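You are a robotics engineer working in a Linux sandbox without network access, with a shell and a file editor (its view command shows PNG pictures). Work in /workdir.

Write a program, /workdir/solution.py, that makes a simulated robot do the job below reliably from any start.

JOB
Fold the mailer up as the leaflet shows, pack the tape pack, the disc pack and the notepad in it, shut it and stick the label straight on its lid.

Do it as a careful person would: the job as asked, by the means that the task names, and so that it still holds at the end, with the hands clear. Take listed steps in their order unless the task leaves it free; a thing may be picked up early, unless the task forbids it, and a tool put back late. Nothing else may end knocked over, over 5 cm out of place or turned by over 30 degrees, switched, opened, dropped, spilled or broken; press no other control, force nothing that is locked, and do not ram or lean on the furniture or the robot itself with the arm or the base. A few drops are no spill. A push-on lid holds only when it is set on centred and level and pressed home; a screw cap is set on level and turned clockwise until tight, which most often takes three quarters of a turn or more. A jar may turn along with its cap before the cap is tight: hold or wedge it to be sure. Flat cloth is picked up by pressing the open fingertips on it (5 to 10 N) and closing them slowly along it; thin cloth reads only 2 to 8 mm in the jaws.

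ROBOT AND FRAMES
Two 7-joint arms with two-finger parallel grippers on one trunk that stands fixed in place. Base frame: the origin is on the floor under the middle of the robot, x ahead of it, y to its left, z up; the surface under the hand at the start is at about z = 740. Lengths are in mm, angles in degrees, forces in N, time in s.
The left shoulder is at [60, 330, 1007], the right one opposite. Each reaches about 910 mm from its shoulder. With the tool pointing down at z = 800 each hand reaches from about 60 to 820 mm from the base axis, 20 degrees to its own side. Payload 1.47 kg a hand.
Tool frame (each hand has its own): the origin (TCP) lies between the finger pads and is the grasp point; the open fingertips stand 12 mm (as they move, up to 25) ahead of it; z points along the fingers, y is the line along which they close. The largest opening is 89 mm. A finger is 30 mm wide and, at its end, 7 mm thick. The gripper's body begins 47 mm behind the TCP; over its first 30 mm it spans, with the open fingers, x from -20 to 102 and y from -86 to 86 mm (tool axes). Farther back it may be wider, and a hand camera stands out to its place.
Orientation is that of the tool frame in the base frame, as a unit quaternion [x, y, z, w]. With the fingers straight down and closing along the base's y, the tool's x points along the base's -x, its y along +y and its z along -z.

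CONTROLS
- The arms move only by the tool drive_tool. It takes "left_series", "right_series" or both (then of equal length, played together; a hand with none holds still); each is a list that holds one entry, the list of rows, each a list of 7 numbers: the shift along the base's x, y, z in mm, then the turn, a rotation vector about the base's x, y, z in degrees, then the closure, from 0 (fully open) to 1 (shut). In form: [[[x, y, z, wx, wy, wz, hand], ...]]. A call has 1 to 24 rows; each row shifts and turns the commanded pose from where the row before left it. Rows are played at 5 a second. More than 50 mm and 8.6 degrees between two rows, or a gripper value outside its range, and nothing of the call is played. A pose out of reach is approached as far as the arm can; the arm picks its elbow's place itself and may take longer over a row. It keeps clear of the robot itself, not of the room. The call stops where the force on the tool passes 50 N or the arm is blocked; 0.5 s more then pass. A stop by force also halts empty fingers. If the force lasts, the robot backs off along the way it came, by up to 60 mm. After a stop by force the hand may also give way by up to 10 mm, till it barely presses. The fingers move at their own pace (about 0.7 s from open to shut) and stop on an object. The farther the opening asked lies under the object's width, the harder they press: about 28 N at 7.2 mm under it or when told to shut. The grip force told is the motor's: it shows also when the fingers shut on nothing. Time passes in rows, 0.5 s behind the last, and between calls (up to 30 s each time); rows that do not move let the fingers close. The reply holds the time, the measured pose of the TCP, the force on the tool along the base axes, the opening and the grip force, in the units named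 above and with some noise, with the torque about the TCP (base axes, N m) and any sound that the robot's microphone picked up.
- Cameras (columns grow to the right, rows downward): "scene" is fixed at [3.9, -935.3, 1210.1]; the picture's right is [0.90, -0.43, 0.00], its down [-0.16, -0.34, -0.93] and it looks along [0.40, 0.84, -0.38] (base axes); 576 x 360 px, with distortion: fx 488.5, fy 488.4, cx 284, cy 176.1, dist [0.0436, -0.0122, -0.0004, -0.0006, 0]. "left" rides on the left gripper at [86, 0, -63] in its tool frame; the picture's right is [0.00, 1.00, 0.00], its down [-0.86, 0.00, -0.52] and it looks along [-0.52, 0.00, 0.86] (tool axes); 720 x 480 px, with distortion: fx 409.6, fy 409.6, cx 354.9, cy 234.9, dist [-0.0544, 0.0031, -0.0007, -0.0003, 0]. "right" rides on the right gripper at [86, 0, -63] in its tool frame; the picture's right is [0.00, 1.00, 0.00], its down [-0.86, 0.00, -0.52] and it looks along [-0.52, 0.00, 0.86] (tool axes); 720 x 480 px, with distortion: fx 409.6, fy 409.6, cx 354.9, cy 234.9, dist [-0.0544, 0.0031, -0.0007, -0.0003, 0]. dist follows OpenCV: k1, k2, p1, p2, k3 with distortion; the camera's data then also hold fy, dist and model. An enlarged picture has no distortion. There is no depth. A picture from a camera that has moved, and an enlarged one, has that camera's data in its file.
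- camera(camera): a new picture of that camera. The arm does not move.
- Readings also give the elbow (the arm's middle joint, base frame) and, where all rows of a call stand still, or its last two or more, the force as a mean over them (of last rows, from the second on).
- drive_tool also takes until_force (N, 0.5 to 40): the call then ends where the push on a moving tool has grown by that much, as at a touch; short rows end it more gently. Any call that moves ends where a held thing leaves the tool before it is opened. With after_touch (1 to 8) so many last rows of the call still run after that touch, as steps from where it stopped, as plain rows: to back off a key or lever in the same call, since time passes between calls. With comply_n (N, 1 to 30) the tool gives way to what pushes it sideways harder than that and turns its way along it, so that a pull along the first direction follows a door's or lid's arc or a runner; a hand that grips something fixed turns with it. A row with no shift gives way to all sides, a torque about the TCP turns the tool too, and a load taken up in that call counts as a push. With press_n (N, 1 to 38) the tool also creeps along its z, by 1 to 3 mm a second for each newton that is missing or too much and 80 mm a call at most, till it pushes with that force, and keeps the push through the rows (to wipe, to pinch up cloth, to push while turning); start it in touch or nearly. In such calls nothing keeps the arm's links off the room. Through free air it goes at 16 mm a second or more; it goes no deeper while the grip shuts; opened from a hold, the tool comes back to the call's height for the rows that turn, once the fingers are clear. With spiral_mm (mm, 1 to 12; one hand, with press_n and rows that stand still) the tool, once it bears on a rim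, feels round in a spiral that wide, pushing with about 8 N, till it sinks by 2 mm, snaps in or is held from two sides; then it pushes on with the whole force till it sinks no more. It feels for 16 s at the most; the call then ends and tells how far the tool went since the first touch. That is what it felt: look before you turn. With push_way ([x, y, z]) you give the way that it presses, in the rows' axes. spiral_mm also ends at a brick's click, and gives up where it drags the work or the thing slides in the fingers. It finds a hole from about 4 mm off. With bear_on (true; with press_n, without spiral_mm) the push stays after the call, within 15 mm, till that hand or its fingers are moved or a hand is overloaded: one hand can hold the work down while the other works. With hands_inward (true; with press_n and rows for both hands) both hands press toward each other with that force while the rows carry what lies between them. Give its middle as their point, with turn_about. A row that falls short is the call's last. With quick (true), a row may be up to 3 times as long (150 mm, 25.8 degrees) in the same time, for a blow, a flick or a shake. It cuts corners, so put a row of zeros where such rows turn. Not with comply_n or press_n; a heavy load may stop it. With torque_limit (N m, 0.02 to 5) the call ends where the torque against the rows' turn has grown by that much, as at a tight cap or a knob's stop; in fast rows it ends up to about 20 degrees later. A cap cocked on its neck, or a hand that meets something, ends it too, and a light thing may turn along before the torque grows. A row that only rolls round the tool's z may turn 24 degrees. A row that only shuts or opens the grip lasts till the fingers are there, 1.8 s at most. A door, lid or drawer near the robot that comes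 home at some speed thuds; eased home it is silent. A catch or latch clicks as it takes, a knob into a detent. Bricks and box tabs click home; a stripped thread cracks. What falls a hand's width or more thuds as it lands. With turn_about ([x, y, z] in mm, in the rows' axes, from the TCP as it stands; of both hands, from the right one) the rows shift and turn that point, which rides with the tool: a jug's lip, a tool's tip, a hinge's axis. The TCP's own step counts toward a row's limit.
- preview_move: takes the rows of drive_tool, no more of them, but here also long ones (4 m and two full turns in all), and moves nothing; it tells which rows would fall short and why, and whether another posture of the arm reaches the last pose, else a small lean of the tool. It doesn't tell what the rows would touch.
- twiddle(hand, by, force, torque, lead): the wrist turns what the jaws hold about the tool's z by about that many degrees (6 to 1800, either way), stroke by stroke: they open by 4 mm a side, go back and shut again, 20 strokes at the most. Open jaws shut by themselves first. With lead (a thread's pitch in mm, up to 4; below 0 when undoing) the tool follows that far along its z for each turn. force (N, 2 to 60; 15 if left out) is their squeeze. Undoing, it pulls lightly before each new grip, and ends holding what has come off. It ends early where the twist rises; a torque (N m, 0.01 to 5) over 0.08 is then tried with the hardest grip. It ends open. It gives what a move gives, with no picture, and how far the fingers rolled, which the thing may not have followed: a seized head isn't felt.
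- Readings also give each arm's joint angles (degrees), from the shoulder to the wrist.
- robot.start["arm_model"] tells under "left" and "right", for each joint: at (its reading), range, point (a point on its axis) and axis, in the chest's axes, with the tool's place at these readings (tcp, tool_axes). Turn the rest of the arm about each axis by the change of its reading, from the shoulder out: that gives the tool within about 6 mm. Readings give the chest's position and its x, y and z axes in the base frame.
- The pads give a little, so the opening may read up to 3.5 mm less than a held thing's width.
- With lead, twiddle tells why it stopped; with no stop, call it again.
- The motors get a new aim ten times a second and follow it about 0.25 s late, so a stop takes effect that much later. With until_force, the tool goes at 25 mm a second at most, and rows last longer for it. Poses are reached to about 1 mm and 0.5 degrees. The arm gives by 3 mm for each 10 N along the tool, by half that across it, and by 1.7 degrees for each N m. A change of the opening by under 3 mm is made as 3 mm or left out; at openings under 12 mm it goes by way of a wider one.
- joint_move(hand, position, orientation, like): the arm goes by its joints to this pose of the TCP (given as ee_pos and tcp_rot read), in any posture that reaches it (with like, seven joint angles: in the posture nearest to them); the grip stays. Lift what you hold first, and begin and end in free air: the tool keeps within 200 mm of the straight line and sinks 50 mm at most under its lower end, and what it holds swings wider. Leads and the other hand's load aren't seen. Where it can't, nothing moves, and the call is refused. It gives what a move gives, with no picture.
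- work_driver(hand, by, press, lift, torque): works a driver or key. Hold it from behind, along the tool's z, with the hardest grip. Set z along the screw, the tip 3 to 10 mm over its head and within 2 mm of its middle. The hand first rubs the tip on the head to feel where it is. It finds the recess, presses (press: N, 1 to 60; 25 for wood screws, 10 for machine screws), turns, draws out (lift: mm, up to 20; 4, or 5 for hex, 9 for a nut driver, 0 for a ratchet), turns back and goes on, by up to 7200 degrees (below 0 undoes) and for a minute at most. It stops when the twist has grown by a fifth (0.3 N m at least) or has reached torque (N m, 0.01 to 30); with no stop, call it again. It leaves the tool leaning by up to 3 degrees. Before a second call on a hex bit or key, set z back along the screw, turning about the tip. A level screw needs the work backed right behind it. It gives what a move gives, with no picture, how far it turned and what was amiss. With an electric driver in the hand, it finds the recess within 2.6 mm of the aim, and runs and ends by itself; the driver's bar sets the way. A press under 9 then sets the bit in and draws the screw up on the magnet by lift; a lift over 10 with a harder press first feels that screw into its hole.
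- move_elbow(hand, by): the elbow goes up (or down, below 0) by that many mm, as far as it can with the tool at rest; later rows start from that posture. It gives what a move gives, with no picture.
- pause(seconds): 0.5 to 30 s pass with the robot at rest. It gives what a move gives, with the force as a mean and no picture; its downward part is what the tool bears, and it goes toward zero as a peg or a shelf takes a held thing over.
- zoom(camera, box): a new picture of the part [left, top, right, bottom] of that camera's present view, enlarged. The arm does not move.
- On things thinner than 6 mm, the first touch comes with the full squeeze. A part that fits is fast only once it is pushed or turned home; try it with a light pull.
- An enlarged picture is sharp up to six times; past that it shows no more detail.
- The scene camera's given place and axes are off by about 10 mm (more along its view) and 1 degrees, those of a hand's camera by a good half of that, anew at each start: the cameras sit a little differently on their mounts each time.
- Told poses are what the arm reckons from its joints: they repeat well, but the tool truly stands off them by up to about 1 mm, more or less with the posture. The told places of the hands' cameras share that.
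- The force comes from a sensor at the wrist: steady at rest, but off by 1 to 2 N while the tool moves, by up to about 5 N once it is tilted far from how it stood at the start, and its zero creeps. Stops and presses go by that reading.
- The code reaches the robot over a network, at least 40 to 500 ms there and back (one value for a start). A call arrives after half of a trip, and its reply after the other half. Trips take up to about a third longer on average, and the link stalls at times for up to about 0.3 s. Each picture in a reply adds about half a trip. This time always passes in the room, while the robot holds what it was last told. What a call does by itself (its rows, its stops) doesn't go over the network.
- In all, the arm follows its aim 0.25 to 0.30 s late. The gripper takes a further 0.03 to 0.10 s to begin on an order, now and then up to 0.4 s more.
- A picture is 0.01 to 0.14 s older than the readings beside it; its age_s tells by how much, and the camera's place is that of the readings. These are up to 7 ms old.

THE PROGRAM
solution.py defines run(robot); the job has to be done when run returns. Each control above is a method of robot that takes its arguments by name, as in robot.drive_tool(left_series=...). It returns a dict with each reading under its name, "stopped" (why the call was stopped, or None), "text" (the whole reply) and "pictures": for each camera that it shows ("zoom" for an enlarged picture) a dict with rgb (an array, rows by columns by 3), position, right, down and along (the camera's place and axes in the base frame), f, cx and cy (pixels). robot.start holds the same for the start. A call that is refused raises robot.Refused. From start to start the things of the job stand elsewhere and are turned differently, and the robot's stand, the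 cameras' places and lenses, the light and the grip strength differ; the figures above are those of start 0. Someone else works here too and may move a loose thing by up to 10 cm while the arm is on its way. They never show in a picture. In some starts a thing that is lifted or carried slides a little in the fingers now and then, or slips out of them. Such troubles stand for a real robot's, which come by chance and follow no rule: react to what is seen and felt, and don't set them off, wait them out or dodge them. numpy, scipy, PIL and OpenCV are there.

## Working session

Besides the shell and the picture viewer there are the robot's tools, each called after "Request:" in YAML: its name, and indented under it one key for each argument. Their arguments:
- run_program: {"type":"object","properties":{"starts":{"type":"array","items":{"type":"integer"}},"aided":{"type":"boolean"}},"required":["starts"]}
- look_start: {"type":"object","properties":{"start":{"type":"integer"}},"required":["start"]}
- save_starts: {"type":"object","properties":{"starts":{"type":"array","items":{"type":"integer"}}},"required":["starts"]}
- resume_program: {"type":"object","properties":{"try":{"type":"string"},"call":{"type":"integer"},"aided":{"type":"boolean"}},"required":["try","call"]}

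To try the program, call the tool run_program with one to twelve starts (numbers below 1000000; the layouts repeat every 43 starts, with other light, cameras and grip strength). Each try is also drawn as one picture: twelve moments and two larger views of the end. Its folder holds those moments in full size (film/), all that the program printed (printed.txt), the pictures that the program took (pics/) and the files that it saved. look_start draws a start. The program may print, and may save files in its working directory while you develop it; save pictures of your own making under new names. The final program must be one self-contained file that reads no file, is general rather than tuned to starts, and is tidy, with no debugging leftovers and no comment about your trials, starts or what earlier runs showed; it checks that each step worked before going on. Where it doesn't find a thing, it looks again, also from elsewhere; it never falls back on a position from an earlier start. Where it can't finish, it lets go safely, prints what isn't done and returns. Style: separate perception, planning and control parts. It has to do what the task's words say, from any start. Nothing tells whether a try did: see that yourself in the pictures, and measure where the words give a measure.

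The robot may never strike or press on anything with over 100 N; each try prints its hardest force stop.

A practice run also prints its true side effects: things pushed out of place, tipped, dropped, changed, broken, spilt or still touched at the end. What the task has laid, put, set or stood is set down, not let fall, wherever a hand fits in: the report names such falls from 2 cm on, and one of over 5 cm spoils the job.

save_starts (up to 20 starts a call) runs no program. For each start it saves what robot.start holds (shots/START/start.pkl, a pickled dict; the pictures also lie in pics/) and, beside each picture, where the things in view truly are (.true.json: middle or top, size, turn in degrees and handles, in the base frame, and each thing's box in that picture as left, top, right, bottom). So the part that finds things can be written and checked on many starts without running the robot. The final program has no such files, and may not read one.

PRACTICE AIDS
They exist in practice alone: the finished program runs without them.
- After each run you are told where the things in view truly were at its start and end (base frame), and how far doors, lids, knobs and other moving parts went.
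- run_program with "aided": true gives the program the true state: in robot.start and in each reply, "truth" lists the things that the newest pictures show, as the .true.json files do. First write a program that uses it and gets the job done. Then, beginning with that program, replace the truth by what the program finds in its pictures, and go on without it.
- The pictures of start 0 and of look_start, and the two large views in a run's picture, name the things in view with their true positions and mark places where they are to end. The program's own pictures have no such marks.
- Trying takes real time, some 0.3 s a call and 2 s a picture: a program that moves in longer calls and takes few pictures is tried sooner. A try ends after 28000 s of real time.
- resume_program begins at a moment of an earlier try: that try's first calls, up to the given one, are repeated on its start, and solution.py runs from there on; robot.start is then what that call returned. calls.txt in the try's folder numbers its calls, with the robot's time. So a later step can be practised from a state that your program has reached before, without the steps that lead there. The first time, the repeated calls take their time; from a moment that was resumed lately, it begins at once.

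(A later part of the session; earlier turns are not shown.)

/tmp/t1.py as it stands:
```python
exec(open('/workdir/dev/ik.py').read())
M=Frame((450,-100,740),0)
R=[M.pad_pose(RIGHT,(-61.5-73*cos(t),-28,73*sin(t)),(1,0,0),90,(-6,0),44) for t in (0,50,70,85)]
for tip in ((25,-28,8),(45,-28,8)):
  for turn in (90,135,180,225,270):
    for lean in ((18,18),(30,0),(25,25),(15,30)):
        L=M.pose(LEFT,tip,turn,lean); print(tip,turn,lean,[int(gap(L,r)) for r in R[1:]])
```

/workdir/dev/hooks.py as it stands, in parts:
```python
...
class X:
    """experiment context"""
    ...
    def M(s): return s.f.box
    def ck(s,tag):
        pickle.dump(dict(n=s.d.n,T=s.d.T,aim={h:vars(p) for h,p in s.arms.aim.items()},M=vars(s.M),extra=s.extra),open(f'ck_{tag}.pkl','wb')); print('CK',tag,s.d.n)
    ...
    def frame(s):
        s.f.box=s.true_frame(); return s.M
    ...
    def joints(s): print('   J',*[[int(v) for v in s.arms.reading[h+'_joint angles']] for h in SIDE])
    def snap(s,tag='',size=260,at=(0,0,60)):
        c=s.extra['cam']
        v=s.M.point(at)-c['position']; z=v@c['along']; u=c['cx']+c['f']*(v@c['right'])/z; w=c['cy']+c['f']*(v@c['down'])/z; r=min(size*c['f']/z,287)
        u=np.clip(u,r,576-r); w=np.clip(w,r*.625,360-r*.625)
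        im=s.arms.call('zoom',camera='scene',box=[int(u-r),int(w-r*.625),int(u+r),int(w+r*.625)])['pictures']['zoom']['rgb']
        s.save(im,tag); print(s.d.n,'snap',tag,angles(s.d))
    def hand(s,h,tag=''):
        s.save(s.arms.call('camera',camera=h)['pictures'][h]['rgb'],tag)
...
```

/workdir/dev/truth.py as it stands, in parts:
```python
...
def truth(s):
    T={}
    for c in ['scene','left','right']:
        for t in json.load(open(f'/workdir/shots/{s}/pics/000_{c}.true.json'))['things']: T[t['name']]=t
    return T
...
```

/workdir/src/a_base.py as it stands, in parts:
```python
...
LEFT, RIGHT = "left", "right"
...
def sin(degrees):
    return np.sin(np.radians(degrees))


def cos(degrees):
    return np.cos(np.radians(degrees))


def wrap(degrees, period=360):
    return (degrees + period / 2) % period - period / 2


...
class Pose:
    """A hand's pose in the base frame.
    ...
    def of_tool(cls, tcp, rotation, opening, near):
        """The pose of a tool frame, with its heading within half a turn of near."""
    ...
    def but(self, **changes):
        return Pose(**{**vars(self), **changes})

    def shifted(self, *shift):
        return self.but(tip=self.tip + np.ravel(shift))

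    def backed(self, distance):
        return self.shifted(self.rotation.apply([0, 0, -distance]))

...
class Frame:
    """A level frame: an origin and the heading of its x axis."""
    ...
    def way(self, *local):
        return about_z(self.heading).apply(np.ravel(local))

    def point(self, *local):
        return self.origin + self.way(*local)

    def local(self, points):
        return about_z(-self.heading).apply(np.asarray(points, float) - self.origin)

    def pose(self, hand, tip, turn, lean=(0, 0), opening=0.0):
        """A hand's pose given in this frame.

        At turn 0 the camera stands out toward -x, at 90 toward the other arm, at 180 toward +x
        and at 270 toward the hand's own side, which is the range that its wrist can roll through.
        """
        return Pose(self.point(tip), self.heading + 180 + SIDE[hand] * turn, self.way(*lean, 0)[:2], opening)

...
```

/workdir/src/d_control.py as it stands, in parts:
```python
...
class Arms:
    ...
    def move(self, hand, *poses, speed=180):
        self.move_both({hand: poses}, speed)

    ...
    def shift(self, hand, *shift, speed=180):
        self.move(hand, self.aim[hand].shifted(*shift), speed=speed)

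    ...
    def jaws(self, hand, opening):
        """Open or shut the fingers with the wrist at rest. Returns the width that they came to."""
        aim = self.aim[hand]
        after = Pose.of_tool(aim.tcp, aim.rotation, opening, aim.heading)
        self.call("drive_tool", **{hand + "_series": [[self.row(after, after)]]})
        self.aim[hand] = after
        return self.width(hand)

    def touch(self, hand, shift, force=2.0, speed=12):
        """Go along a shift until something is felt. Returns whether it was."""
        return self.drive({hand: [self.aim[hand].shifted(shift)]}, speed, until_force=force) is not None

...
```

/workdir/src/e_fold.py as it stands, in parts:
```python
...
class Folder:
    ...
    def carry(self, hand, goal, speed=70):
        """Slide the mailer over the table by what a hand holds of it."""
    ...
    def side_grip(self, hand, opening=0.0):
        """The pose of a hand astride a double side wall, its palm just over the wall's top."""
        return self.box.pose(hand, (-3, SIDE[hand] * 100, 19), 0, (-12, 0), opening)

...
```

```bash
cd /workdir; cat src/e_fold.py; cat dev/build.py; cat dev/exp.py
```

```text
# ---------------------------------------------------------------- control: folding the mailer

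class Folder:
    """Folds the mailer. box is its frame as last seen or carried."""

    GRIP_Y, GRIP_Z = 28, 48

    def __init__(self, arms, box):
        self.arms = arms
        self.box = box

    def about_y(self, pose, x, degrees):
        """A pose carried round a crease that lies on the table at x. Positive is away from the robot."""
        return pose.turned(self.box.point(x, 0, CARD / 2), spin(self.box.way(0, 1, 0), degrees))

    def front_grip(self, hand, angle=90, opening=0.0):
        """The pose of a hand on the front wall when that stands at this angle."""
        upright = self.box.pose(hand, (-HALF_DEPTH, SIDE[hand] * self.GRIP_Y, self.GRIP_Z), 90, opening=opening)
        return self.about_y(upright, -HALF_DEPTH, angle - 90)

    def steadying_grip(self, hand, angle=90, opening=0.0):
        """A grip on the front wall that leaves the other side of the mailer free."""
        side = SIDE[hand]
        upright = self.box.pose(hand, (-HALF_DEPTH, side * 50, 42), 270, (0, side * 20), opening)
        return self.about_y(upright, -HALF_DEPTH, angle - 90)

    def hold_down(self, hand, force):
        self.arms.touch(hand, (0, 0, -20))
        self.arms.bear(hand, force, self.box.way(-0.3, 0, -1))

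    def lift_front_wall(self):
        """Pry the front wall off the table with a pad pressed against its edge, and take hold of it."""
        arms, box, y = self.arms, self.box, -self.GRIP_Y

        def pad(x, z, opening=44):
            return box.pad_pose(RIGHT, (x, y, z), (1, 0, 0), 90, (-6, 0), opening)

        def edge(angle):
            return box.way(-WALL * cos(angle), 0, WALL * sin(angle))

        holder = box.pose(LEFT, (42, y, 17), 225, (22, 20))
        start = pad(-HALF_DEPTH - WALL - 6, 7)
        arms.move_both({LEFT: [holder.shifted(0, 0, 150), holder], RIGHT: [start.shifted(0, 0, 160), start]})
        arms.touch(RIGHT, (0, 0, -12))
        self.hold_down(LEFT, 34)
        arms.press(RIGHT, [arms.aim[RIGHT]] * 8, box.way(1, 0, -0.1), 14)
        for first, last in ((0, 8), (8, 20), (20, 35), (35, 50)):
            now, middle = arms.aim[RIGHT], (first + last) / 2
            path = [now.shifted(edge(angle) - edge(first)) for angle in steps(first, last, 1.5 if first < 10 else 3)[1:]]
            arms.press(RIGHT, path, box.way(cos(middle), 0, -sin(middle)), 14)
        outside = -HALF_DEPTH - WALL - 8
        arms.move(RIGHT, pad(-115, 62), pad(outside, 50, 70), pad(outside, 6, 70), speed=70)
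        arms.move(RIGHT, *[pad(-HALF_DEPTH - WALL * cos(angle), max(6, 79 * sin(angle) - 29),
                               np.interp(angle, (25, 50, 90), (70, 38, 16))) for angle in steps(20, 86, 6)], speed=50)
        arms.move(RIGHT, self.front_grip(RIGHT, opening=14), self.front_grip(RIGHT), speed=40)
        arms.ease_off(LEFT)
        arms.move(RIGHT, self.front_grip(RIGHT), speed=40)

    def carry(self, hand, goal, speed=70):
        """Slide the mailer over the table by what a hand holds of it."""
        start, grip = self.box, self.arms.aim[hand]
        turn = goal.heading - start.heading
        path = [grip.turned(start.origin, about_z(turn * part)).shifted((goal.origin - start.origin) * part)
                for part in np.linspace(0, 1, 2 + int(abs(turn) / 3))[1:]]
        self.arms.move(hand, *path, speed=speed)
        self.box = goal

    def overfold_front_wall(self, top=152):
        """Hold the wall folded well over until its crease has set, so that it springs back to upright."""
        self.arms.move(RIGHT, *[self.front_grip(RIGHT, angle) for angle in steps(90, top, 6)], speed=60)
        self.arms.wait(12)
        self.arms.move(RIGHT, *[self.front_grip(RIGHT, angle) for angle in steps(top, 88, 6)], speed=60)

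    def break_back_crease(self):
        """Hold the back wall down and swing the base up by the front wall."""
        arms, box = self.arms, self.box

        def swung(angle):
            grip = self.front_grip(RIGHT, 90 + angle * 0.1)
            hinge = box.point(-HALF_DEPTH, 0, CARD / 2)
            depth = 2 * HALF_DEPTH
            return grip.shifted(box.point(HALF_DEPTH - depth * cos(angle), 0, CARD / 2 + depth * sin(angle)) - hinge)

        holder = box.pose(LEFT, (112, 40, 19), 225, (12, 32))
        arms.move(LEFT, holder.shifted(0, 0, 30), holder)
        self.hold_down(LEFT, 14)
        arms.move(RIGHT, *map(swung, steps(0, 100, 5)), speed=80)
        arms.move(RIGHT, *map(swung, steps(100, 60, 5)), speed=80)
        arms.ease_off(LEFT)
        arms.move(LEFT, arms.aim[LEFT].shifted(box.way(0, 200, 130)))
        arms.move(RIGHT, *map(swung, steps(60, 0, 5)), speed=80)

    def wing_grip(self, angle, opening=0.0, hand=LEFT):
        """The pose of a hand on the lid's wing when the back wall stands at this angle."""
        upright = self.box.pose(hand, (HALF_DEPTH, SIDE[hand] * 118, 135), 270, (0, SIDE[hand] * 55), opening)
        return self.about_y(upright, HALF_DEPTH, 90 - angle)

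    def overfold_back_wall(self, top=148):
        arms = self.arms
        ready = self.wing_grip(40, 70)
        arms.move(LEFT, ready.backed(60).shifted(0, 0, 30), ready.backed(60))
        arms.move(LEFT, ready, self.wing_grip(42), speed=70)
        arms.move(LEFT, *[self.wing_grip(angle) for angle in steps(42, 65, 6)], speed=90)
        arms.move(RIGHT, self.front_grip(RIGHT, 86), self.front_grip(RIGHT, 85, 40), speed=40)
        arms.move(RIGHT, arms.aim[RIGHT].backed(60), self.box.pose(RIGHT, (-60, -260, 230), 180, opening=40))
        arms.move(LEFT, *[self.wing_grip(angle).shifted(0, 0, -3) for angle in steps(65, top, 5)], speed=100)
        arms.wait(6)
        arms.move(LEFT, *[self.wing_grip(angle).shifted(0, 0, -1) for angle in steps(top, 85, 5)], speed=100)
        arms.move(LEFT, self.wing_grip(82, 60), speed=40)
        arms.move(LEFT, arms.aim[LEFT].backed(70))

    def take_front_wall(self, hand, angle):
        """Take the leaning front wall between the pads, to steady the mailer."""
        ready = self.steadying_grip(hand, angle, 44)
        self.arms.move(hand, ready.backed(90), ready.backed(45))
        self.arms.move(hand, ready, self.steadying_grip(hand, angle, 16), self.steadying_grip(hand, angle), speed=70)
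        self.arms.move(hand, self.steadying_grip(hand, 87).shifted(0, 0, -1.5), speed=40)

    def leave_front_wall(self, hand):
        self.arms.move(hand, self.steadying_grip(hand, 87), self.steadying_grip(hand, 85, 36), speed=40)
        self.arms.move(hand, self.arms.aim[hand].backed(90))

    def ear_path(self, hand, end):
        """The shut fingers' way round the front (-1) or back (1) ear, low down so that the wall keeps standing."""
        side = SIDE[hand]
        # Each station: distance in from the wall, y, height, the hand's turn, its lean along x and outward.
        if end > 0:
            stations = [(-42, 190, 62, 195, -12, 48), (-42, 144, 22, 195, -12, 48), (10, 143, 22, 195, -18, 45),
                        (32, 135, 22, 200, -20, 42), (44, 116, 22, 205, -18, 42), (44, 92, 22, 225, -18, 40),
                        (34, 68, 22, 245, -24, 32), (25, 58, 22, 245, -26, 32)]
        else:
            stations = [(-42, 140, 100, 225, -10, 20), (-42, 140, 20, 225, -10, 20), (12, 146, 20, 225, -8, 22),
                        (36, 138, 20, 225, -6, 25), (48, 118, 20, 225, -5, 25), (48, 96, 20, 225, -5, 25),
                        (44, 83, 20, 225, -5, 25), (39, 72, 20, 225, -4, 25)]
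        return [self.box.pose(hand, (end * (HALF_DEPTH - inward), side * y, z), turn, (along, side * outward))
                for inward, y, z, turn, along, outward in stations]

    def fold_ear(self, hand, end):
        path = self.ear_path(hand, end)
        self.arms.move(hand, path[0].shifted(0, 0, 70), path[0])
        self.arms.move(hand, *path[1:5], speed=70)
        self.arms.move(hand, *path[5:], speed=70)
        self.arms.wait(3)
        self.arms.move(hand, *path[-2:-5:-1], speed=90)
        self.arms.move(hand, self.arms.aim[hand].backed(100))

    def side_path(self, hand):
        """The shut fingers' way from under the side panel until that stands upright."""
        side = SIDE[hand]
        return [self.box.pose(hand, (-30 + angle / 4, side * (HALF_WIDTH + 135 * cos(angle) + 14 * sin(angle)),
                                     max(14, 130 * sin(angle) - 4)), 90, (0, side * 45)) for angle in steps(0, 90, 7.5)]

    def raise_side(self, hand, tipped):
        """While the other hand tips the mailer through these poses, reach under its side panel and stand that up."""
        arms, box, other = self.arms, self.box, OTHER[hand]
        path = self.side_path(hand)
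        outside = path[0].shifted(box.way(0, SIDE[hand] * 40, 0))
        arms.move(hand, outside.shifted(0, 0, 120).but(opening=0))
        arms.move(other, *tipped, speed=70)
        arms.move(hand, outside, path[0], speed=80)
        arms.move(other, *reversed(tipped), speed=70)
        arms.move(hand, *path[1:], speed=90)

    def rolling_pose(self, hand, angle):
        """The inner fingertip on the inner wall when that has been rolled over by this angle."""
        side = SIDE[hand]
        radius = np.interp(angle, (100, 150), (50, 64))
        inner = np.interp(angle, (0, 90, 150), (103, 98, 97)) - radius * sin(angle) + 12 * max(cos(angle), 0)
        opening = np.interp(angle, (55, 90), (0, 1)) * (np.interp(angle, (100, 135), (112, 106)) - inner)
        height = max(77 + radius * cos(angle), 19)
        lean = np.interp(angle, (70, 130), (0, -12)), side * np.interp(angle, (0, 70), (45, 0))
        return self.box.pose(hand, (-3, side * (inner + opening / 2), height), np.interp(angle, (0, 70), (90, 0)),
                             lean, opening)

    def side_grip(self, hand, opening=0.0):
        """The pose of a hand astride a double side wall, its palm just over the wall's top."""
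        return self.box.pose(hand, (-3, SIDE[hand] * 100, 19), 0, (-12, 0), opening)

    def roll_side(self, hand, first, last):
        self.arms.move(hand, *[self.rolling_pose(hand, angle) for angle in steps(first, last, 7)[1:]], speed=50)

    def lock_side(self, hand):
        """Squeeze the double wall shut and press on its top until the tabs click into the floor."""
        arms = self.arms
        arms.move(hand, self.rolling_pose(hand, 172), *[self.side_grip(hand)] * 3, speed=20)
        arms.press(hand, [arms.aim[hand].but(opening=9)] * 14, (0, 0, -1), 30)
        arms.shift(hand, 0, 0, 14, speed=40)
        arms.move(hand, self.side_grip(hand), speed=30)

    def take_wing(self, hand, angle):
        """Take the lid by its wing and stand the back wall upright."""
        ready = self.wing_grip(angle, 70, hand)
        self.arms.move(hand, ready.backed(70).shifted(0, 0, 30), ready.backed(70))
        self.arms.move(hand, ready, *[self.wing_grip(part, 0, hand) for part in steps(angle, 90, 5)], speed=70)

    def leave_wing(self, hand):
        self.arms.move(hand, self.wing_grip(88, 50, hand), speed=40)
        self.arms.move(hand, self.arms.aim[hand].backed(70))
import sys,glob
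# usage: build.py final | build.py dev/exp.py
src=''.join(open(f).read() for f in sorted(glob.glob('/workdir/src/*.py')))
if sys.argv[1]!='final': src+='\n\n'+open('/workdir/dev/hooks.py').read()+'\n'+open(sys.argv[1]).read()
compile(src,'solution.py','exec')
open('/workdir/solution.py','w').write(src)
def run(robot):
    x=X(robot,('034','open')); a=x.arms; f=x.f; M=x.frame()
    a.move(LEFT,f.side_grip(LEFT),speed=30)
    f.leave_wing(RIGHT)
    f.carry(LEFT,Frame((440,20,740),0)); M=f.box; x.ck('carried')
    level=a.aim[LEFT]
    f.raise_side(RIGHT,[level.turned(M.point(0,104.7,0),spin(M.way(-1,0,0),t)) for t in steps(0,9,3)]); x.snap('raised'); x.ck('raised')
    f.roll_side(RIGHT,0,90); f.roll_side(RIGHT,90,130); f.roll_side(RIGHT,130,165); x.joints()
    f.lock_side(RIGHT); x.snap('locked'); x.ck('locked')
```

```bash
cd /workdir; cat dev/hooks.py dev/ik.py dev/mont.py dev/rect.py dev/truth.py dev/t1.py; ls runs | tail -5; ls runs/035_start5; tail -30 runs/035_start5/printed.txt; tail -15 runs/035_start5/calls.txt
```

```text
import sys; sys.path.insert(0,'/workdir/dev')
from drv import *
class X:
    """experiment context"""
    def __init__(s,robot,resume=None):
        s.d=Dev(robot); s.arms=Arms(s.d); s.extra={}; s.f=Folder(s.arms,None); s.auto=True; s.last=''
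        if resume:
            run,tag=resume; st=pickle.load(open(glob.glob(f'/workdir/runs/{run}*/ck_{tag}.pkl')[0],'rb'))
            s.d.n=st['n']; s.d.T={**st['T'],**s.d.T}; s.arms.aim={h:Pose(**v) for h,v in st['aim'].items()}; s.f.box=Frame(**st['M']); s.extra=st.get('extra',{})
        else: s.frame()
        if 'cam' not in s.extra: s.extra['cam']={k:v for k,v in robot.start['pictures']['scene'].items() if k!='rgb'}
        call=s.arms.call
        def traced(control,**k):
            r=call(control,**k)
            if s.auto and control in('drive_tool','joint_move','pause'):
                fr=sys._getframe(1)
                while fr.f_locals.get('self') is s.arms or fr.f_code.co_name in('hold_down','let_go','traced'): fr=fr.f_back
                s.st(fr.f_code.co_name[:9],[h for h in SIDE if h+'_series' in k or k.get('hand')==h])
            return r
        s.arms.call=traced
    @property
    def M(s): return s.f.box
    def ck(s,tag):
        pickle.dump(dict(n=s.d.n,T=s.d.T,aim={h:vars(p) for h,p in s.arms.aim.items()},M=vars(s.M),extra=s.extra),open(f'ck_{tag}.pkl','wb')); print('CK',tag,s.d.n)
    def true_frame(s):
        m=s.d.T['mailer']; return Frame((m['centre'][0],m['centre'][1],740),m['yaw']+90)
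    def frame(s):
        s.f.box=s.true_frame(); return s.M
    def st(s,tag='',hands=(LEFT,RIGHT)):
        a=s.arms; M=s.M; m=s.d.T['mailer']; I=lambda v:','.join('%.0f'%(c+1e-3) for c in v).replace('-0','0')
        hs=' '.join(f"{h[0].upper()}({I(M.local(a.measured(h).tip))})F({I(about_z(-M.heading).apply(a.force(h)))})w{a.width(h):.0f}" for h in hands)
        an=angles(s.d); ms=f"M({I(M.local(m['centre']))}) {m['yaw']+90-M.heading:.0f} t{m['tilt']}"
        new=[t for t in an.split() if t not in s.last.split()]; s.last=an
        print(f"{s.d.n} {tag} {hs} {' '.join(new)} {ms}")
    def joints(s): print('   J',*[[int(v) for v in s.arms.reading[h+'_joint angles']] for h in SIDE])
    def snap(s,tag='',size=260,at=(0,0,60)):
        c=s.extra['cam']
        v=s.M.point(at)-c['position']; z=v@c['along']; u=c['cx']+c['f']*(v@c['right'])/z; w=c['cy']+c['f']*(v@c['down'])/z; r=min(size*c['f']/z,287)
        u=np.clip(u,r,576-r); w=np.clip(w,r*.625,360-r*.625)
        im=s.arms.call('zoom',camera='scene',box=[int(u-r),int(w-r*.625),int(u+r),int(w+r*.625)])['pictures']['zoom']['rgb']
        s.save(im,tag); print(s.d.n,'snap',tag,angles(s.d))
    def hand(s,h,tag=''):
        s.save(s.arms.call('camera',camera=h)['pictures'][h]['rgb'],tag)
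    def save(s,im,tag):
        im=cv2.resize(np.ascontiguousarray(im[...,::-1]),(576,360),interpolation=cv2.INTER_AREA); cv2.putText(im,f'{s.d.n} {tag}',(4,18),0,.6,(0,255,255),2)
        s.d.k+=1; cv2.imwrite('dbg_%02d.png'%s.d.k,im)
import sys,pickle,glob; sys.path.insert(0,'/workdir/dev')
exec(open('/workdir/src/a_base.py').read())
np.set_printoptions(precision=0,suppress=True,linewidth=200)
AM=pickle.load(open('/workdir/shots/5/start.pkl','rb'))['arm_model']
def rod(a,t):
    K=np.array([[0,-a[2],a[1]],[a[2],0,-a[0]],[-a[1],a[0],0]]); return np.eye(3)+np.sin(t)*K+(1-np.cos(t))*K@K
def fk(h,q):
    m=AM[h]; R=np.eye(3); p=np.zeros(3); ax=[];pt=[]
    for i in range(7):
        a=np.array(m['axis'][i]); a/=np.linalg.norm(a); c=np.array(m['point'][i])
        ax.append(R@a); pt.append(R@c+p)
        r=rod(a,np.radians(q[i]-m['at'][i])); p=p+R@(c-r@c); R=R@r
    return R@np.array(m['tcp'])+p+[0,0,1007],R@np.array(m['tool_axes']).T,np.array(ax),np.array(pt)+[0,0,1007]
def ik(h,pose,q0,n=60,home=None):
    q=np.array(q0,float); lo,hi=np.array(AM[h]['range']).T; tp=pose.tcp; tR=pose.rotation.as_matrix()
    for _ in range(n):
        p,R,ax,pt=fk(h,q); e=np.r_[(tp-p)/300,Rotation.from_matrix(tR@R.T).as_rotvec()]
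        if np.abs(e).max()<1e-3: break
        J=np.vstack([np.cross(ax,p-pt).T/300,ax.T])
        w=np.clip(np.minimum(q-lo,hi-q)/30,.05,1)
        d=w*(J.T@np.linalg.solve((J*w)@J.T+1e-3*np.eye(6),e))
        d*=min(1,.3/np.abs(d).max()); q=np.clip(q+np.degrees(d),lo,hi)
    p,R,ax,pt=fk(h,q)
    return q,np.linalg.norm(tp-p)+3*np.degrees(Rotation.from_matrix(tR@R.T).magnitude()),pt[3]
def follow(h,poses,q=None,start=None):
    q=np.array(AM[h]['at']) if q is None else q
    now=start or Pose(np.array(AM[h]['tcp'])+[0,0,995],180,(0,0),OPEN); out=[]
    for g in poses:
        n=int(max(np.linalg.norm(g.tip-now.tip)/40,(abs(g.heading-now.heading)+np.linalg.norm(g.lean-now.lean))/12))+1
        for k in range(n): q,e,el=ik(h,now.towards(g,(k+1)/n),q,n=25)
        now=g; out.append((q,e,el))
    return out
def boxes(w):
    r=reach(w); h=w/2; L=50+w*.405; B=[]
    for s in (1,-1):
        for x,y,z in (((-15,15),(h,h+6),(r-8,r)),((-15,15),(h,h+12.5),(r-42,r-8)),((-15,15),(h,h+22),(r-55,r-42)),((-15,15),(h,L),(-75,max(r-55,-43)))):
            B.append((x,sorted((s*y[0],s*y[1])),z))
    B+=[((-27,27),(-51,51),(-70,-43)),((-37,37),(-51,51),(-150,-70)),((-58,-35),(-20,20),(-118,-75)),((75,110),(-22,22),(-95,-58)),((30,90),(-15,15),(-125,-85)),((-42,42),(-42,42),(-290,-150))]
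    return np.array(B,float)
def cloud(p,step=8):
    P=[]
    for b in boxes(p.opening):
        g=np.stack(np.meshgrid(*[np.linspace(a,c,max(2,int((c-a)/step)+1)) for a,c in b]),-1).reshape(-1,3)
        P.append(g[((g==b[:,0])|(g==b[:,1])).any(1)])
    return p.rotation.apply(np.vstack(P))+p.tcp
def dist(p,P,skip=0):
    L=p.rotation.inv().apply(P-p.tcp); B=boxes(p.opening); B=B[B[:,2,0]<reach(p.opening)-skip]
    d=np.maximum(B[None,:,:,0]-L[:,None],L[:,None]-B[None,:,:,1])
    o=np.linalg.norm(np.maximum(d,0),axis=-1)+np.minimum(d.max(-1),0)
    i=np.unravel_index(o.argmin(),o.shape); return o.min(),P[i[0]],L[i[0]]
def gap(a,b): return dist(a,cloud(b))[0]
exec(open('/workdir/src/b_card.py').read())
def card(M,folds,only=None,skip=(),step=5):
    pl=placements(folds); out=[]
    for n,(par,c,ax,poly) in PANELS.items():
        if (only and n not in only) or n in skip: continue
        poly=np.array(poly,np.float32); lo,hi=poly.min(0),poly.max(0)
        g=np.stack(np.meshgrid(np.arange(lo[0],hi[0],step*2),np.arange(lo[1],hi[1],step*2)),-1).reshape(-1,2)
        g=[p for p in g if cv2.pointPolygonTest(poly,(float(p[0]),float(p[1])),False)>0]
        for a,b in zip(poly,np.roll(poly,1,0)): g+=list(np.linspace(a,b,int(np.linalg.norm(a-b)/step)+2))
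        g=np.c_[g,np.full(len(g),1.5)]; R,t=pl[n]; out.append(g@R.T+t)
    P=np.vstack(out); return about_z(M.heading).apply(P)+M.origin
import sys,glob,cv2,numpy as np
d=sorted(glob.glob('/workdir/runs/*'))[-1] if len(sys.argv)<2 or sys.argv[1]=='-' else glob.glob(f'/workdir/runs/{sys.argv[1]}*')[0]
f=sorted(glob.glob(d+'/dbg_*.png'))
if len(sys.argv)>2: f=eval('f['+sys.argv[2]+']')
a=[cv2.imread(x) for x in f]; n=2 if len(a)<=4 else 3
while len(a)%n: a.append(a[0]*0)
m=np.vstack([np.hstack(a[i:i+n]) for i in range(0,len(a),n)])
if n==3: m=cv2.resize(m,None,fx=.85,fy=.85,interpolation=cv2.INTER_AREA)
cv2.imwrite('/workdir/v/m.png',m); print(d,len(f))
import json,numpy as np,cv2
def load(p):
    d=json.load(open(p+'.json')); d['rgb']=cv2.imread(p+'.png'); return d
def proj(c,P):
    d=P-np.array(c['position']); x=d@np.array(c['right']); y=d@np.array(c['down']); z=d@np.array(c['along'])
    x=x/z;y=y/z
    if 'dist' in c:
        k1,k2,p1,p2,k3=c['dist']; r=x*x+y*y; f=1+k1*r+k2*r*r+k3*r**3
        x,y=x*f+2*p1*x*y+p2*(r+2*x*x), y*f+p1*(r+2*y*y)+2*p2*x*y
    return np.stack([c['cx']+c['f']*x,c['cy']+c.get('fy',c['f'])*y],-1)
if __name__=='__main__':
    o=np.array([384,-91.]);a=np.radians(-33)
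    ex=np.array([np.cos(a),np.sin(a),0]);ey=np.array([-np.sin(a),np.cos(a),0])
    k=3
    Y,X=np.meshgrid(np.arange(260,-260,-1/k),np.arange(340,-160,-1/k))
    P=np.array([*o,743])+X[...,None]*ex+Y[...,None]*ey
    out=np.zeros(X.shape+(3,),np.uint8)
    for n in ['004_right','005_zoom','006_zoom','007_zoom','008_zoom']:
        c=load('runs/004_start0/pics/'+n); uv=proj(c,P).astype(np.float32)
        im=cv2.remap(c['rgb'],uv[...,0],uv[...,1],cv2.INTER_CUBIC)
        m=(uv[...,0]>1)&(uv[...,0]<718)&(uv[...,1]>1)&(uv[...,1]<478)
        out[m]=im[m]
    for v in range(-250,260,50):
        cv2.line(out,((260-v)*k,0),((260-v)*k,2000),(255,255,0),1); cv2.putText(out,str(v),((260-v)*k+2,15),0,.5,(255,255,255))
    for v in range(-150,340,50):
        cv2.line(out,(0,(340-v)*k),(2000,(340-v)*k),(255,255,0),1); cv2.putText(out,str(v),(2,(340-v)*k-2),0,.5,(255,255,255))
    cv2.imwrite('v/rect.png',out)
import json,numpy as np
def truth(s):
    T={}
    for c in ['scene','left','right']:
        for t in json.load(open(f'/workdir/shots/{s}/pics/000_{c}.true.json'))['things']: T[t['name']]=t
    return T
def corners(t,size=None):
    size=size or t['size']; a=np.radians(t['yaw']);u=np.array([np.cos(a),np.sin(a)])*size[0]/2;v=np.array([-np.sin(a),np.cos(a)])*size[1]/2;c=np.array(t['centre'][:2])
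    return np.array([c+u+v,c+u-v,c-u-v,c-u+v])
exec(open('/workdir/dev/ik.py').read())
exec(open('/workdir/src/e_fold.py').read())
for bx,by in ((440,-70),(480,-70),(440,-140)):
  M=Frame((bx,by,740),0); f=Folder(None,M)
  for h in SIDE:
   for lean in (60,72,85):
    s=SIDE[h]; up=M.pose(h,(61.5,s*64,228),270,(0,s*lean))
    ps=[up.turned(M.point(61.5,0,194),spin((0,-1,0),t)) for t in (0,25,50,75,90,105)]
    r=follow(h,[up.backed(60)]+ps)
    d=[int(dist(p,card(M,{'back':90,'flap':t},only=['lid',h+' wing']))[0]) for p,t in zip(ps,(0,25,50,75,90,105))]
    print(bx,by,h,lean,[int(e) for q,e,el in r],r[1][0],r[-1][0],d)
031_start5
032_start5
033_start5
034_start5
035_start5
calls.txt
ck_carried.pkl
ck_locked.pkl
ck_raised.pkl
dbg_01.png
dbg_02.png
film
film.png
pics
printed.txt
solution.py
116 run L(-3,100,20)F(-1,1,4)w10 B=91 F=88 lBE=90 lFE=90 lIW=87 lLW?1 lOW=90 lWT=93 rBE=84 rFE?82 M(0,0,2) 0 t0
117 leave_win R(66,-119,135)F(1,3,2)w50  M(0,-1,2) 0 t0
118 leave_win R(67,-176,176)F(1,2,3)w50  M(0,-1,2) 0 t0
119 carry L(-11,224,20)F(1,-1,3)w10 rBE?84 rFE=82 M(-5,124,2) 2 t0
CK carried 119
120 raise_sid R(-27,-279,137)F(1,2,2)w2 rFE?82 M(0,0,2) 0 t0
121 raise_sid R(-30,-279,136)F(1,1,2)w0  M(0,0,2) 0 t0
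122 raise_sid L(-3,104,20)F(0,0,1)w10  M(0,2,17) 0 t9
123 raise_sid R(-32,-239,15)F(1,2,2)w0  M(1,2,17) 0 t9
124 raise_sid L(-3,99,20)F(0,1,3)w10 rIW=5 rOW=11 rWT=6 M(0,-1,3) 0 t1
125 raise_sid R(-8,-118,127)F(1,1,2)w0 B?91 F?88 rFE=89 rIW=7 rOW=82 rWT=8 M(0,-1,3) 0 t1
126 snap raised B?91 F?88 lBE=90 lFE=90 lIW=87 lLW?1 lOW=90 lWT=93 rBE?84 rFE=89 rIW=7 rOW=82 rWT=7
CK raised 126
127 roll_side R(-4,-80,77)F(0,1,2)w64 rBE=89 rIW=10 rOW=87 rWT=83 M(0,-1,2) 0 t0
128 roll_side R(-3,-80,40)F(1,3,2)w55 rBE=90 rIW=32 rOW=89 rWT=98 M(0,-1,2) 0 t0
129 roll_side R(-3,-92,19)F(1,3,3)w28 rFE=90 rIW=64 M(0,-1,2) 0 t0
   J [48, 8, -18, 146, -12, 15, -137] [48, 12, -12, 140, -14, 18, -130]
130 lock_side R(-3,-101,20)F(0,1,6)w10 rIW=108 rOW=90 rWT=72 M(0,-1,1) 0 t0
   >> 131 heard: click, click
131 lock_side R(-3,-100,10)F(-10,-4,31)w10 rIW=87 rWT=92 M(0,0,1) 0 t0
   >> 132 stopped in row 2 (right hand): the held thing left the tool; the commanded pose is now the measured one
132 lock_side R(-4,-101,11)F(0,1,2)w10 rWT=93 M(0,-1,2) 0 t0
133 lock_side R(-4,-101,22)F(0,0,-3)w11  M(0,-2,7) 0 t3
134 lock_side R(-3,-100,18)F(-1,-1,-2)w10  M(0,-1,5) 0 t1
135 snap locked B?91 F?88 lBE=90 lFE=90 lIW=87 lLW?1 lOW=90 lWT=93 rBE=90 rFE=90 rIW=87 rOW=90 rWT=93
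CK locked 135
121 253.5 s drive_tool
122 254.9 s drive_tool
123 257.7 s drive_tool
124 259.1 s drive_tool
125 262.0 s drive_tool
126 262.1 s zoom
127 267.3 s drive_tool
128 269.1 s drive_tool
129 270.7 s drive_tool
130 272.3 s drive_tool
131 275.6 s drive_tool
132 276.5 s drive_tool
133 277.5 s drive_tool
134 278.8 s drive_tool
135 278.9 s zoom
```

View /workdir/start0/pics/000_scene.png

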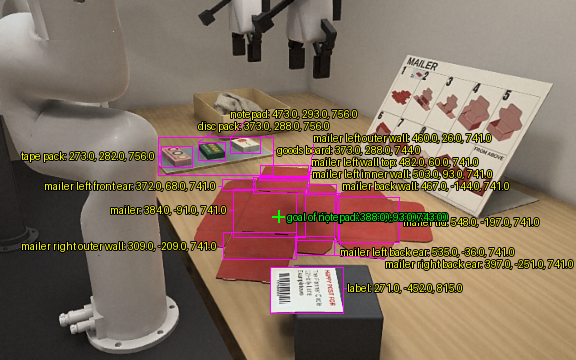

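```bash
cd /workdir; cat dev/drv.py; python3 dev/mont.py 035; python3 - <<'E'
import sys; sys.path.insert(0,'dev')
from truth import *
T=truth(5)
for k,v in T.items(): print(k,{a:b for a,b in v.items() if a not in('name','box')})
E
```

```text
"""development driver: truth, checkpoints, debug pictures"""
import glob, pickle, os, numpy as np, cv2
np.set_printoptions(precision=1,suppress=True,linewidth=220)
class Dev:
    def __init__(s,robot,offset=0):
        s.r=robot; s.start=robot.start; s.Refused=robot.Refused; s.n=offset; s.T={}; s.seen=set(); s.note(robot.start); s.k=0
    def note(s,r):
        if r.get('truth'):
            s.seen={t['name'] for t in r['truth']}
            for t in r['truth']: s.T[t['name']]=t
    def __getattr__(s,name):
        def f(**k):
            s.n+=1
            r=getattr(s.r,name)(**k); s.note(r)
            if name in('drive_tool','joint_move','pause'):
                extra=[l for l in r['text'].split('\n') if not l.startswith(('time','left_','right_','chest','left joints','right joints')) and 'as much as was asked' not in l]
                if extra: print('   >>',s.n,' | '.join(extra)[:260])
            return r
        return f
SHORT={'front wall':'F','back wall':'B','lid':'Lid','tuck flap':'T'}
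def angles(d):
    o=[]
    for n,t in sorted(d.T.items()):
        if 'now' in t and abs(t['now'])>.9:
            m=n[7:]; o.append(SHORT.get(m) or m[0]+''.join(w[0] for w in m.split()[1:]).upper())
            o[-1]+=('=' if n in d.seen else '?')+'%.0f'%t['now']
    return ' '.join(o)
/workdir/runs/035_start5 2
mailer {'centre': [486.0, -121.0, 741.0], 'size': [206.0, 123.0, 3.0], 'yaw': -93.0, 'tilt': 0, 'foot_top_z': [740.0, 743.0]}
tape pack {'centre': [420.0, 291.0, 756.0], 'size': [110.0, 45.0, 17.0], 'yaw': -91.0, 'tilt': 0, 'foot_top_z': [748.0, 765.0]}
mailer inside {'top': [490.0, -121.0, 743.0], 'size': [162.0, 96.0], 'yaw': -93.0}
disc pack {'centre': [520.0, 284.0, 756.0], 'size': [90.0, 50.0, 16.0], 'yaw': -98.0, 'tilt': 0, 'foot_top_z': [748.0, 764.0]}
notepad {'centre': [620.0, 277.0, 756.0], 'size': [75.0, 52.0, 17.0], 'yaw': -89.0, 'tilt': 0, 'foot_top_z': [748.0, 765.0]}
label {'centre': [393.0, -451.0, 815.0], 'size': [100.0, 92.0, 0.0], 'yaw': -116.0, 'tilt': 0, 'foot_top_z': [814.0, 816.0]}
mailer right front ear {'centre': [382.0, -243.0, 741.0], 'handles': [[384.0, -265.0, 741.0]], 'moves': 'turns', 'axis': [-1.0, 0.06, 0.0], 'pivot': [381.0, -215.0, 741.0], 'now': -0.0, 'shut_open': [90.0, 0.0]}
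mailer front wall {'centre': [388.0, -115.0, 741.0], 'moves': 'turns', 'axis': [0.06, 1.0, 0.0], 'pivot': [424.0, -117.0, 741.0], 'now': 0.0, 'shut_open': [90.0, 0.0]}
mailer right outer wall {'centre': [477.0, -261.0, 741.0], 'moves': 'turns', 'axis': [-1.0, 0.06, 0.0], 'pivot': [480.0, -224.0, 741.0], 'now': 0.0, 'shut_open': [90.0, 0.0]}
mailer right wall top {'centre': [475.0, -300.0, 741.0], 'moves': 'turns', 'axis': [-1.0, 0.06, 0.0], 'pivot': [475.0, -297.0, 741.0], 'now': 0.0, 'shut_open': [90.0, 0.0]}
mailer right inner wall {'centre': [473.0, -340.0, 741.0], 'handles': [[471.0, -368.0, 741.0]], 'moves': 'turns', 'axis': [-1.0, 0.06, 0.0], 'pivot': [475.0, -304.0, 741.0], 'now': 0.0, 'shut_open': [90.0, 0.0]}
mailer right back ear {'centre': [575.0, -254.0, 741.0], 'handles': [[570.0, -275.0, 741.0]], 'moves': 'turns', 'axis': [-1.0, 0.06, 0.0], 'pivot': [578.0, -226.0, 741.0], 'now': 0.0, 'shut_open': [90.0, 0.0]}
mailer back wall {'centre': [584.0, -127.0, 741.0], 'moves': 'turns', 'axis': [-0.06, -1.0, 0.0], 'pivot': [547.0, -125.0, 741.0], 'now': -0.0, 'shut_open': [90.0, 0.0]}
mailer left front ear {'centre': [397.0, 12.0, 741.0], 'handles': [[402.0, 34.0, 741.0]], 'moves': 'turns', 'axis': [1.0, -0.06, 0.0], 'pivot': [393.0, -15.0, 741.0], 'now': -0.0, 'shut_open': [90.0, 0.0]}
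goods board {'centre': [520.0, 284.0, 744.0], 'size': [160.0, 300.0, 8.0], 'yaw': -94.0, 'tilt': 0, 'foot_top_z': [740.0, 748.0]}
mailer left inner wall {'centre': [498.0, 98.0, 741.0], 'handles': [[500.0, 126.0, 741.0]], 'moves': 'turns', 'axis': [1.0, -0.06, 0.0], 'pivot': [496.0, 62.0, 741.0], 'now': 0.0, 'shut_open': [90.0, 0.0]}
```

View /workdir/v/m.png

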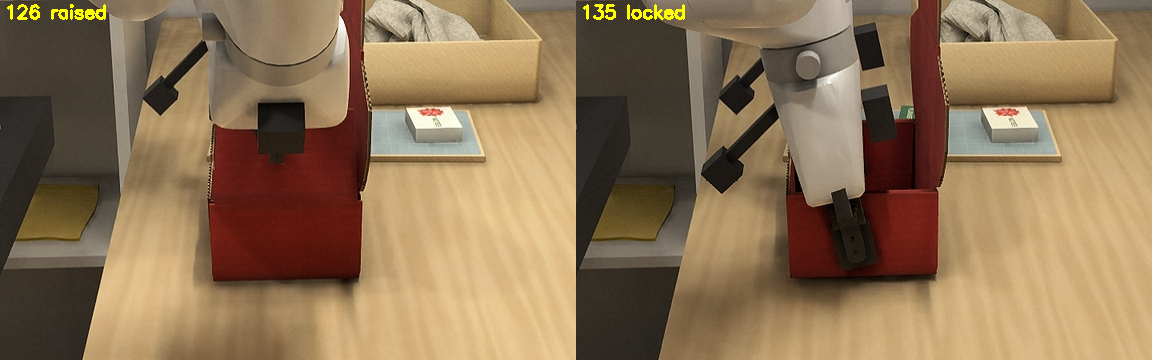

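```bash
cd /workdir; cat > src/f_pack.py <<'E'

# ---------------------------------------------------------------- control: packing

GOODS = {"notepad": (75, 52, 17), "disc pack": (90, 50, 16), "tape pack": (110, 45, 17)}


class Packer:
    """Stacks the goods in the middle of the mailer, clear of where its wings and flap go in."""

    TIP_HEIGHT = 5.5

    def __init__(self, arms, box):
        self.arms = arms
        self.box = box

    def seat(self, name, floor):
        """The pose in which the left hand sets a thing down on this height, and where it comes down from."""
        z = floor + self.TIP_HEIGHT
        if name == "tape pack":
            seat = self.box.pose(LEFT, (-16, 0, z), 270)
            return seat, seat.shifted(self.box.way(-16, 0, 55))
        seat = self.box.pose(LEFT, (4, 0, z), 0, (-10, 0))
        return seat, seat.shifted(self.box.way(-8, 0, 90 - z))

    def pick(self, name, place, lean):
        arms, width = self.arms, GOODS[name][1]
        heading = 350 + wrap(place.heading - 350, 180)
        grip = Pose(place.point(0, 0, self.TIP_HEIGHT), heading, (lean * cos(heading), lean * sin(heading)), width)
        wide = Pose.of_tool(grip.tcp, grip.rotation, width + 24, heading)
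        arms.move(LEFT, wide.shifted(0, 0, 150), wide.shifted(0, 0, 30))
        arms.move(LEFT, wide, speed=70)
        arms.jaws(LEFT, width - 3)
        arms.shift(LEFT, 0, 0, 150)

    def put(self, name, floor):
        arms, width = self.arms, GOODS[name][1]
        seat, above = (pose.but(opening=width - 3) for pose in self.seat(name, floor))
        arms.move(LEFT, above.but(tip=self.box.point(-60, 80, 150)), above.shifted(0, 0, 30))
        arms.move(LEFT, above, seat.shifted(0, 0, 6), speed=90)
        arms.touch(LEFT, (0, 0, -12), 2.5)
        arms.jaws(LEFT, width + 10)
        arms.move(LEFT, arms.aim[LEFT].shifted(0, 0, 16), above.but(opening=width + 10), speed=90)
        arms.move(LEFT, arms.aim[LEFT].but(tip=self.box.point(-60, 80, 150)))
E
cat > dev/exp.py <<'E'
def run(robot):
    x=X(robot,('035','locked')); a=x.arms; f=x.f; M=x.frame()
    a.move(RIGHT,f.side_grip(RIGHT,26),speed=40); a.move(RIGHT,a.aim[RIGHT].backed(90),M.pose(RIGHT,(-60,-300,230),60,opening=26))
    a.move(LEFT,f.side_grip(LEFT).shifted(0,0,-1),speed=30)
    f.carry(LEFT,Frame((460,-60,740),0)); M=f.box
    a.move(LEFT,f.side_grip(LEFT,26),speed=40); a.move(LEFT,a.aim[LEFT].backed(110)); x.snap('free'); M=x.frame(); x.ck('free')
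    p=Packer(a,M); floor=3
    for name,lean in (('notepad',10),('disc pack',10),('tape pack',0)):
        t=x.d.T[name]; p.pick(name,Frame((*t['centre'][:2],748),t['yaw']),lean); x.joints()
        p.put(name,floor); floor+=GOODS[name][2]; x.joints(); x.hand(LEFT,name)
        t=x.d.T[name]; print(name,M.local(t['centre']),t['yaw'],t['tilt'])
    x.ck('packed')
E
python3 dev/build.py dev/exp.py
```

```text
(no output)
```

Request:
resume_program:
  try: "runs/035_start5"
  call: 135
  aided: true

```text
start 5: the program ran to its end; ended at 353 s after 41 calls; force stops 0; side effects: none; picture: runs/036_start5/film.png
truly, at the start (base frame, mm): mailer middle [486.0, -121.0, 741.0], turned -93.0 degrees; tape pack middle [420.0, 291.0, 756.0], turned -91.0 degrees; mailer inside top [490.0, -121.0, 743.0], turned -93.0 degrees; disc pack middle [520.0, 284.0, 756.0], turned -98.0 degrees; notepad middle [620.0, 277.0, 756.0], turned -89.0 degrees; label middle [393.0, -451.0, 815.0], turned -116.0 degrees; mailer right front ear middle [382.0, -243.0, 741.0], turned to -0.0 degrees (shut 90.0, open 0.0); mailer front wall middle [388.0, -115.0, 741.0], turned to 0.0 degrees (shut 90.0, open 0.0); mailer right outer wall middle [477.0, -261.0, 741.0], turned to 0.0 degrees (shut 90.0, open 0.0); mailer right wall top middle [475.0, -300.0, 741.0], turned to 0.0 degrees (shut 90.0, open 0.0); mailer right inner wall middle [473.0, -340.0, 741.0], turned to 0.0 degrees (shut 90.0, open 0.0); mailer right back ear middle [575.0, -254.0, 741.0], turned to 0.0 degrees (shut 90.0, open 0.0); mailer back wall middle [584.0, -127.0, 741.0], turned to -0.0 degrees (shut 90.0, open 0.0); mailer left front ear middle [397.0, 12.0, 741.0], turned to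 -0.0 degrees (shut 90.0, open 0.0); goods board middle [520.0, 284.0, 744.0], turned -94.0 degrees; mailer left inner wall middle [498.0, 98.0, 741.0], turned to 0.0 degrees (shut 90.0, open 0.0)
truly, at the end (base frame, mm): mailer middle [461.0, -60.0, 741.0], turned -91.0 degrees; tape pack middle [443.0, -61.0, 784.0], turned 90.0 degrees; disc pack middle [464.0, -61.0, 768.0], turned 180.0 degrees; notepad middle [463.0, -62.0, 751.0], turned -180.0 degrees; label middle [393.0, -451.0, 815.0], turned -116.0 degrees; mailer left wall top middle [463.0, 41.0, 814.0], turned to 91.9 degrees (shut 90.0, open 0.0); mailer left lid wing middle [526.0, 58.0, 875.0], turned to -0.6 degrees (shut 90.0, open 0.0); mailer left front ear middle [429.0, 41.0, 777.0], turned to 89.5 degrees (shut 90.0, open 0.0); mailer left inner wall middle [463.0, 37.0, 778.0], turned to 87.5 degrees (shut 90.0, open 0.0); mailer left outer wall middle [463.0, 44.0, 778.0], turned to 89.6 degrees (shut 90.0, open 0.0); mailer lid middle [523.0, -61.0, 874.0], turned to -0.6 degrees (shut 90.0, open 0.0); mailer front wall middle [399.0, -58.0, 778.0], turned to 89.3 degrees (shut 90.0, open 0.0); mailer tuck flap middle [524.0, -61.0, 967.0], turned to -0.0 degrees (shut 90.0, open 0.0); mailer left back ear middle [497.0, 40.0, 777.0], turned to 89.6 degrees (shut 90.0, open 0.0); mailer back wall middle [522.0, -61.0, 778.0], turned to 89.8 degrees (shut 90.0, open 0.0); mailer right lid wing middle [521.0, -180.0, 875.0], turned to -0.7 degrees (shut 90.0, open 0.0)
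truly, parts that move: mailer right front ear turns from 90 (shut) to 0 (open) degrees: -0 at the start, -0 to 89.8 on the way, 89.5 at the end; mailer front wall turns from 90 (shut) to 0 (open) degrees: 0 at the start, 0 to 89.3 on the way, 89.3 at the end; mailer right outer wall turns from 90 (shut) to 0 (open) degrees: 0 at the start, 0 to 90.2 on the way, 89.6 at the end; mailer right wall top turns from 90 (shut) to 0 (open) degrees: 0 at the start, 0 to 98.3 on the way, 92.1 at the end; mailer right inner wall turns from 90 (shut) to 0 (open) degrees: 0 at the start, 0 to 107.6 on the way, 87.3 at the end; mailer right back ear turns from 90 (shut) to 0 (open) degrees: 0 at the start, 0 to 89.8 on the way, 89.6 at the end; mailer back wall turns from 90 (shut) to 0 (open) degrees: -0 at the start, -0 to 90.8 on the way, 89.8 at the end; mailer left front ear turns from 90 (shut) to 0 (open) degrees: -0 at the start, -0 to 90 on the way, 89.5 at the end
1,1) -1 t0
146 pick L(161,337,163)F(0,0,-1)w52 lBE?90 M(2,1,1) -1 t0
   J [36, 24, -32, 96, 3, 64, -84] [29, -31, -17, 140, -9, 70, -102]
147 put L(-4,1,121)F(0,0,0)w52 B=90 F=89 lIW=88 lWT=92 rBE?90 rFE?90 rOW?90 M(2,1,1) -1 t0
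148 put L(4,0,14)F(0,1,-1)w52 lFE=90 lOW=90 lWT?92 rBE=90 rFE=90 rOW=90 M(2,1,1) -1 t0
149 put L(4,-1,8)F(0,0,1)w52  M(2,1,1) -1 t0
150 put L(4,-1,7)F(0,0,0)w62  M(2,1,1) -1 t0
151 put L(-4,0,90)F(0,0,0)w62 lFE?90 lWT=92 rBE?90 M(2,1,1) -1 t0
152 put L(-60,80,151)F(0,0,0)w62 lBE=90 lFE=90 rFE?90 rIW?87 rOW?90 rWT?92 M(2,1,1) -1 t0
   J [55, -2, -9, 131, -11, 44, -127] [29, -31, -17, 140, -9, 70, -102]
notepad [ 4. -1. 11.] -180.0 0
154 pick L(60,344,49)F(0,0,0)w74 B?90 F?89 rFE=90 rWT=92 M(2,1,1) -1 t0
155 pick L(61,343,18)F(0,0,1)w74  M(2,1,1) -1 t0
156 pick L(60,343,18)F(0,0,0)w50  M(2,1,1) -1 t0
157 pick L(62,346,164)F(0,0,0)w50 lBE?90 lFE?90 lIW?88 lOW?90 rBE=90 rIW=87 rOW=90 M(2,1,1) -1 t0
   J [36, 1, -26, 122, -11, 56, -82] [29, -31, -17, 140, -9, 70, -102]
158 put L(-3,0,121)F(0,0,0)w50 B=90 F=89 lIW=88 rBE?90 rFE?90 rOW?90 M(2,1,1) -1 t0
159 put L(4,0,31)F(0,0,0)w50 rBE=90 rFE=90 rOW=90 M(2,1,1) -1 t0
160 put L(4,0,24)F(0,0,0)w50 lOW=90 M(2,1,1) -1 t0
161 put L(4,0,23)F(0,0,0)w60  M(2,1,1) -1 t0
162 put L(-4,0,90)F(0,0,0)w60 rBE?90 M(2,1,1) -1 t0
163 put L(-61,81,149)F(0,1,0)w60 lBE=90 lFE=90 rFE?90 rIW?87 rOW?90 rWT?92 M(2,1,1) -1 t0
   J [54, -3, -9, 132, -10, 44, -127] [29, -31, -17, 140, -9, 70, -102]
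disc pack [ 5.  0. 28.] 180.0 0
165 pick L(-38,351,49)F(0,0,0)w69 B?90 F?89 lBE?90 rFE=90 rIW=87 rOW=90 rWT=92 M(2,1,1) -1 t0
166 pick L(-39,351,18)F(0,0,0)w69 lBE=90 rIW?87 M(2,1,1) -1 t0
167 pick L(-39,351,18)F(0,1,0)w45  M(2,1,1) -1 t0
168 pick L(-40,353,164)F(0,0,0)w45 lBE?90 lFE?90 lIW?88 lOW?90 rBE=90 rIW=87 M(2,1,1) -1 t0
   J [31, -20, -24, 142, -9, 56, -76] [29, -31, -17, 140, -9, 70, -102]
169 put L(-50,51,142)F(0,0,0)w45 B=90 F=89 lBE=90 lFE=90 lIW=88 lOW=90 rBE?90 rFE?90 rIW?87 rOW?90 rWT?92 M(2,1,1) -1 t0
170 put L(-32,-2,126)F(0,0,0)w45 lBE?90 lFE?90 lIW?88 lOW?90 rFE=90 rIW=87 rOW=90 rWT=92 M(2,1,1) -1 t0
171 put L(-16,-1,48)F(0,0,-1)w45 lFE=90 lIW=88 M(2,1,1) -1 t0
172 put L(-17,0,41)F(0,0,0)w45  M(2,1,1) -1 t0
173 put L(-17,0,41)F(0,0,0)w55  M(2,1,1) -1 t0
174 put L(-32,1,96)F(0,0,0)w55  M(2,1,1) -1 t0
175 put L(-60,80,150)F(0,0,0)w55 lBE=90 lOW=90 rFE?90 rIW?87 rOW?90 rWT?92 M(2,1,1) -1 t0
   J [30, 1, 12, 124, 0, 53, 132] [29, -31, -17, 140, -9, 70, -102]
tape pack [-16.   0.  44.] 90.0 0
CK packed 176
```

```bash
cd /workdir; python3 - <<'E'
import re
s=open('dev/hooks.py').read()
s=s.replace("""        new=[t for t in an.split() if t not in s.last.split()]; s.last=an
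""","""        if not isinstance(s.last,dict): s.last={}
        new=[]
        for t in an.split():
            k,v=re.split('[=?]',t)
            if abs(float(v)-s.last.get(k,0))>=2: new.append(t); s.last[k]=float(v)
        if ms==s.extra.get('ms'): ms=''
        else: s.extra['ms']=ms
""")
open('dev/hooks.py','w').write(s)
E
python3 dev/mont.py
```

```text
/workdir/runs/036_start5 4
```

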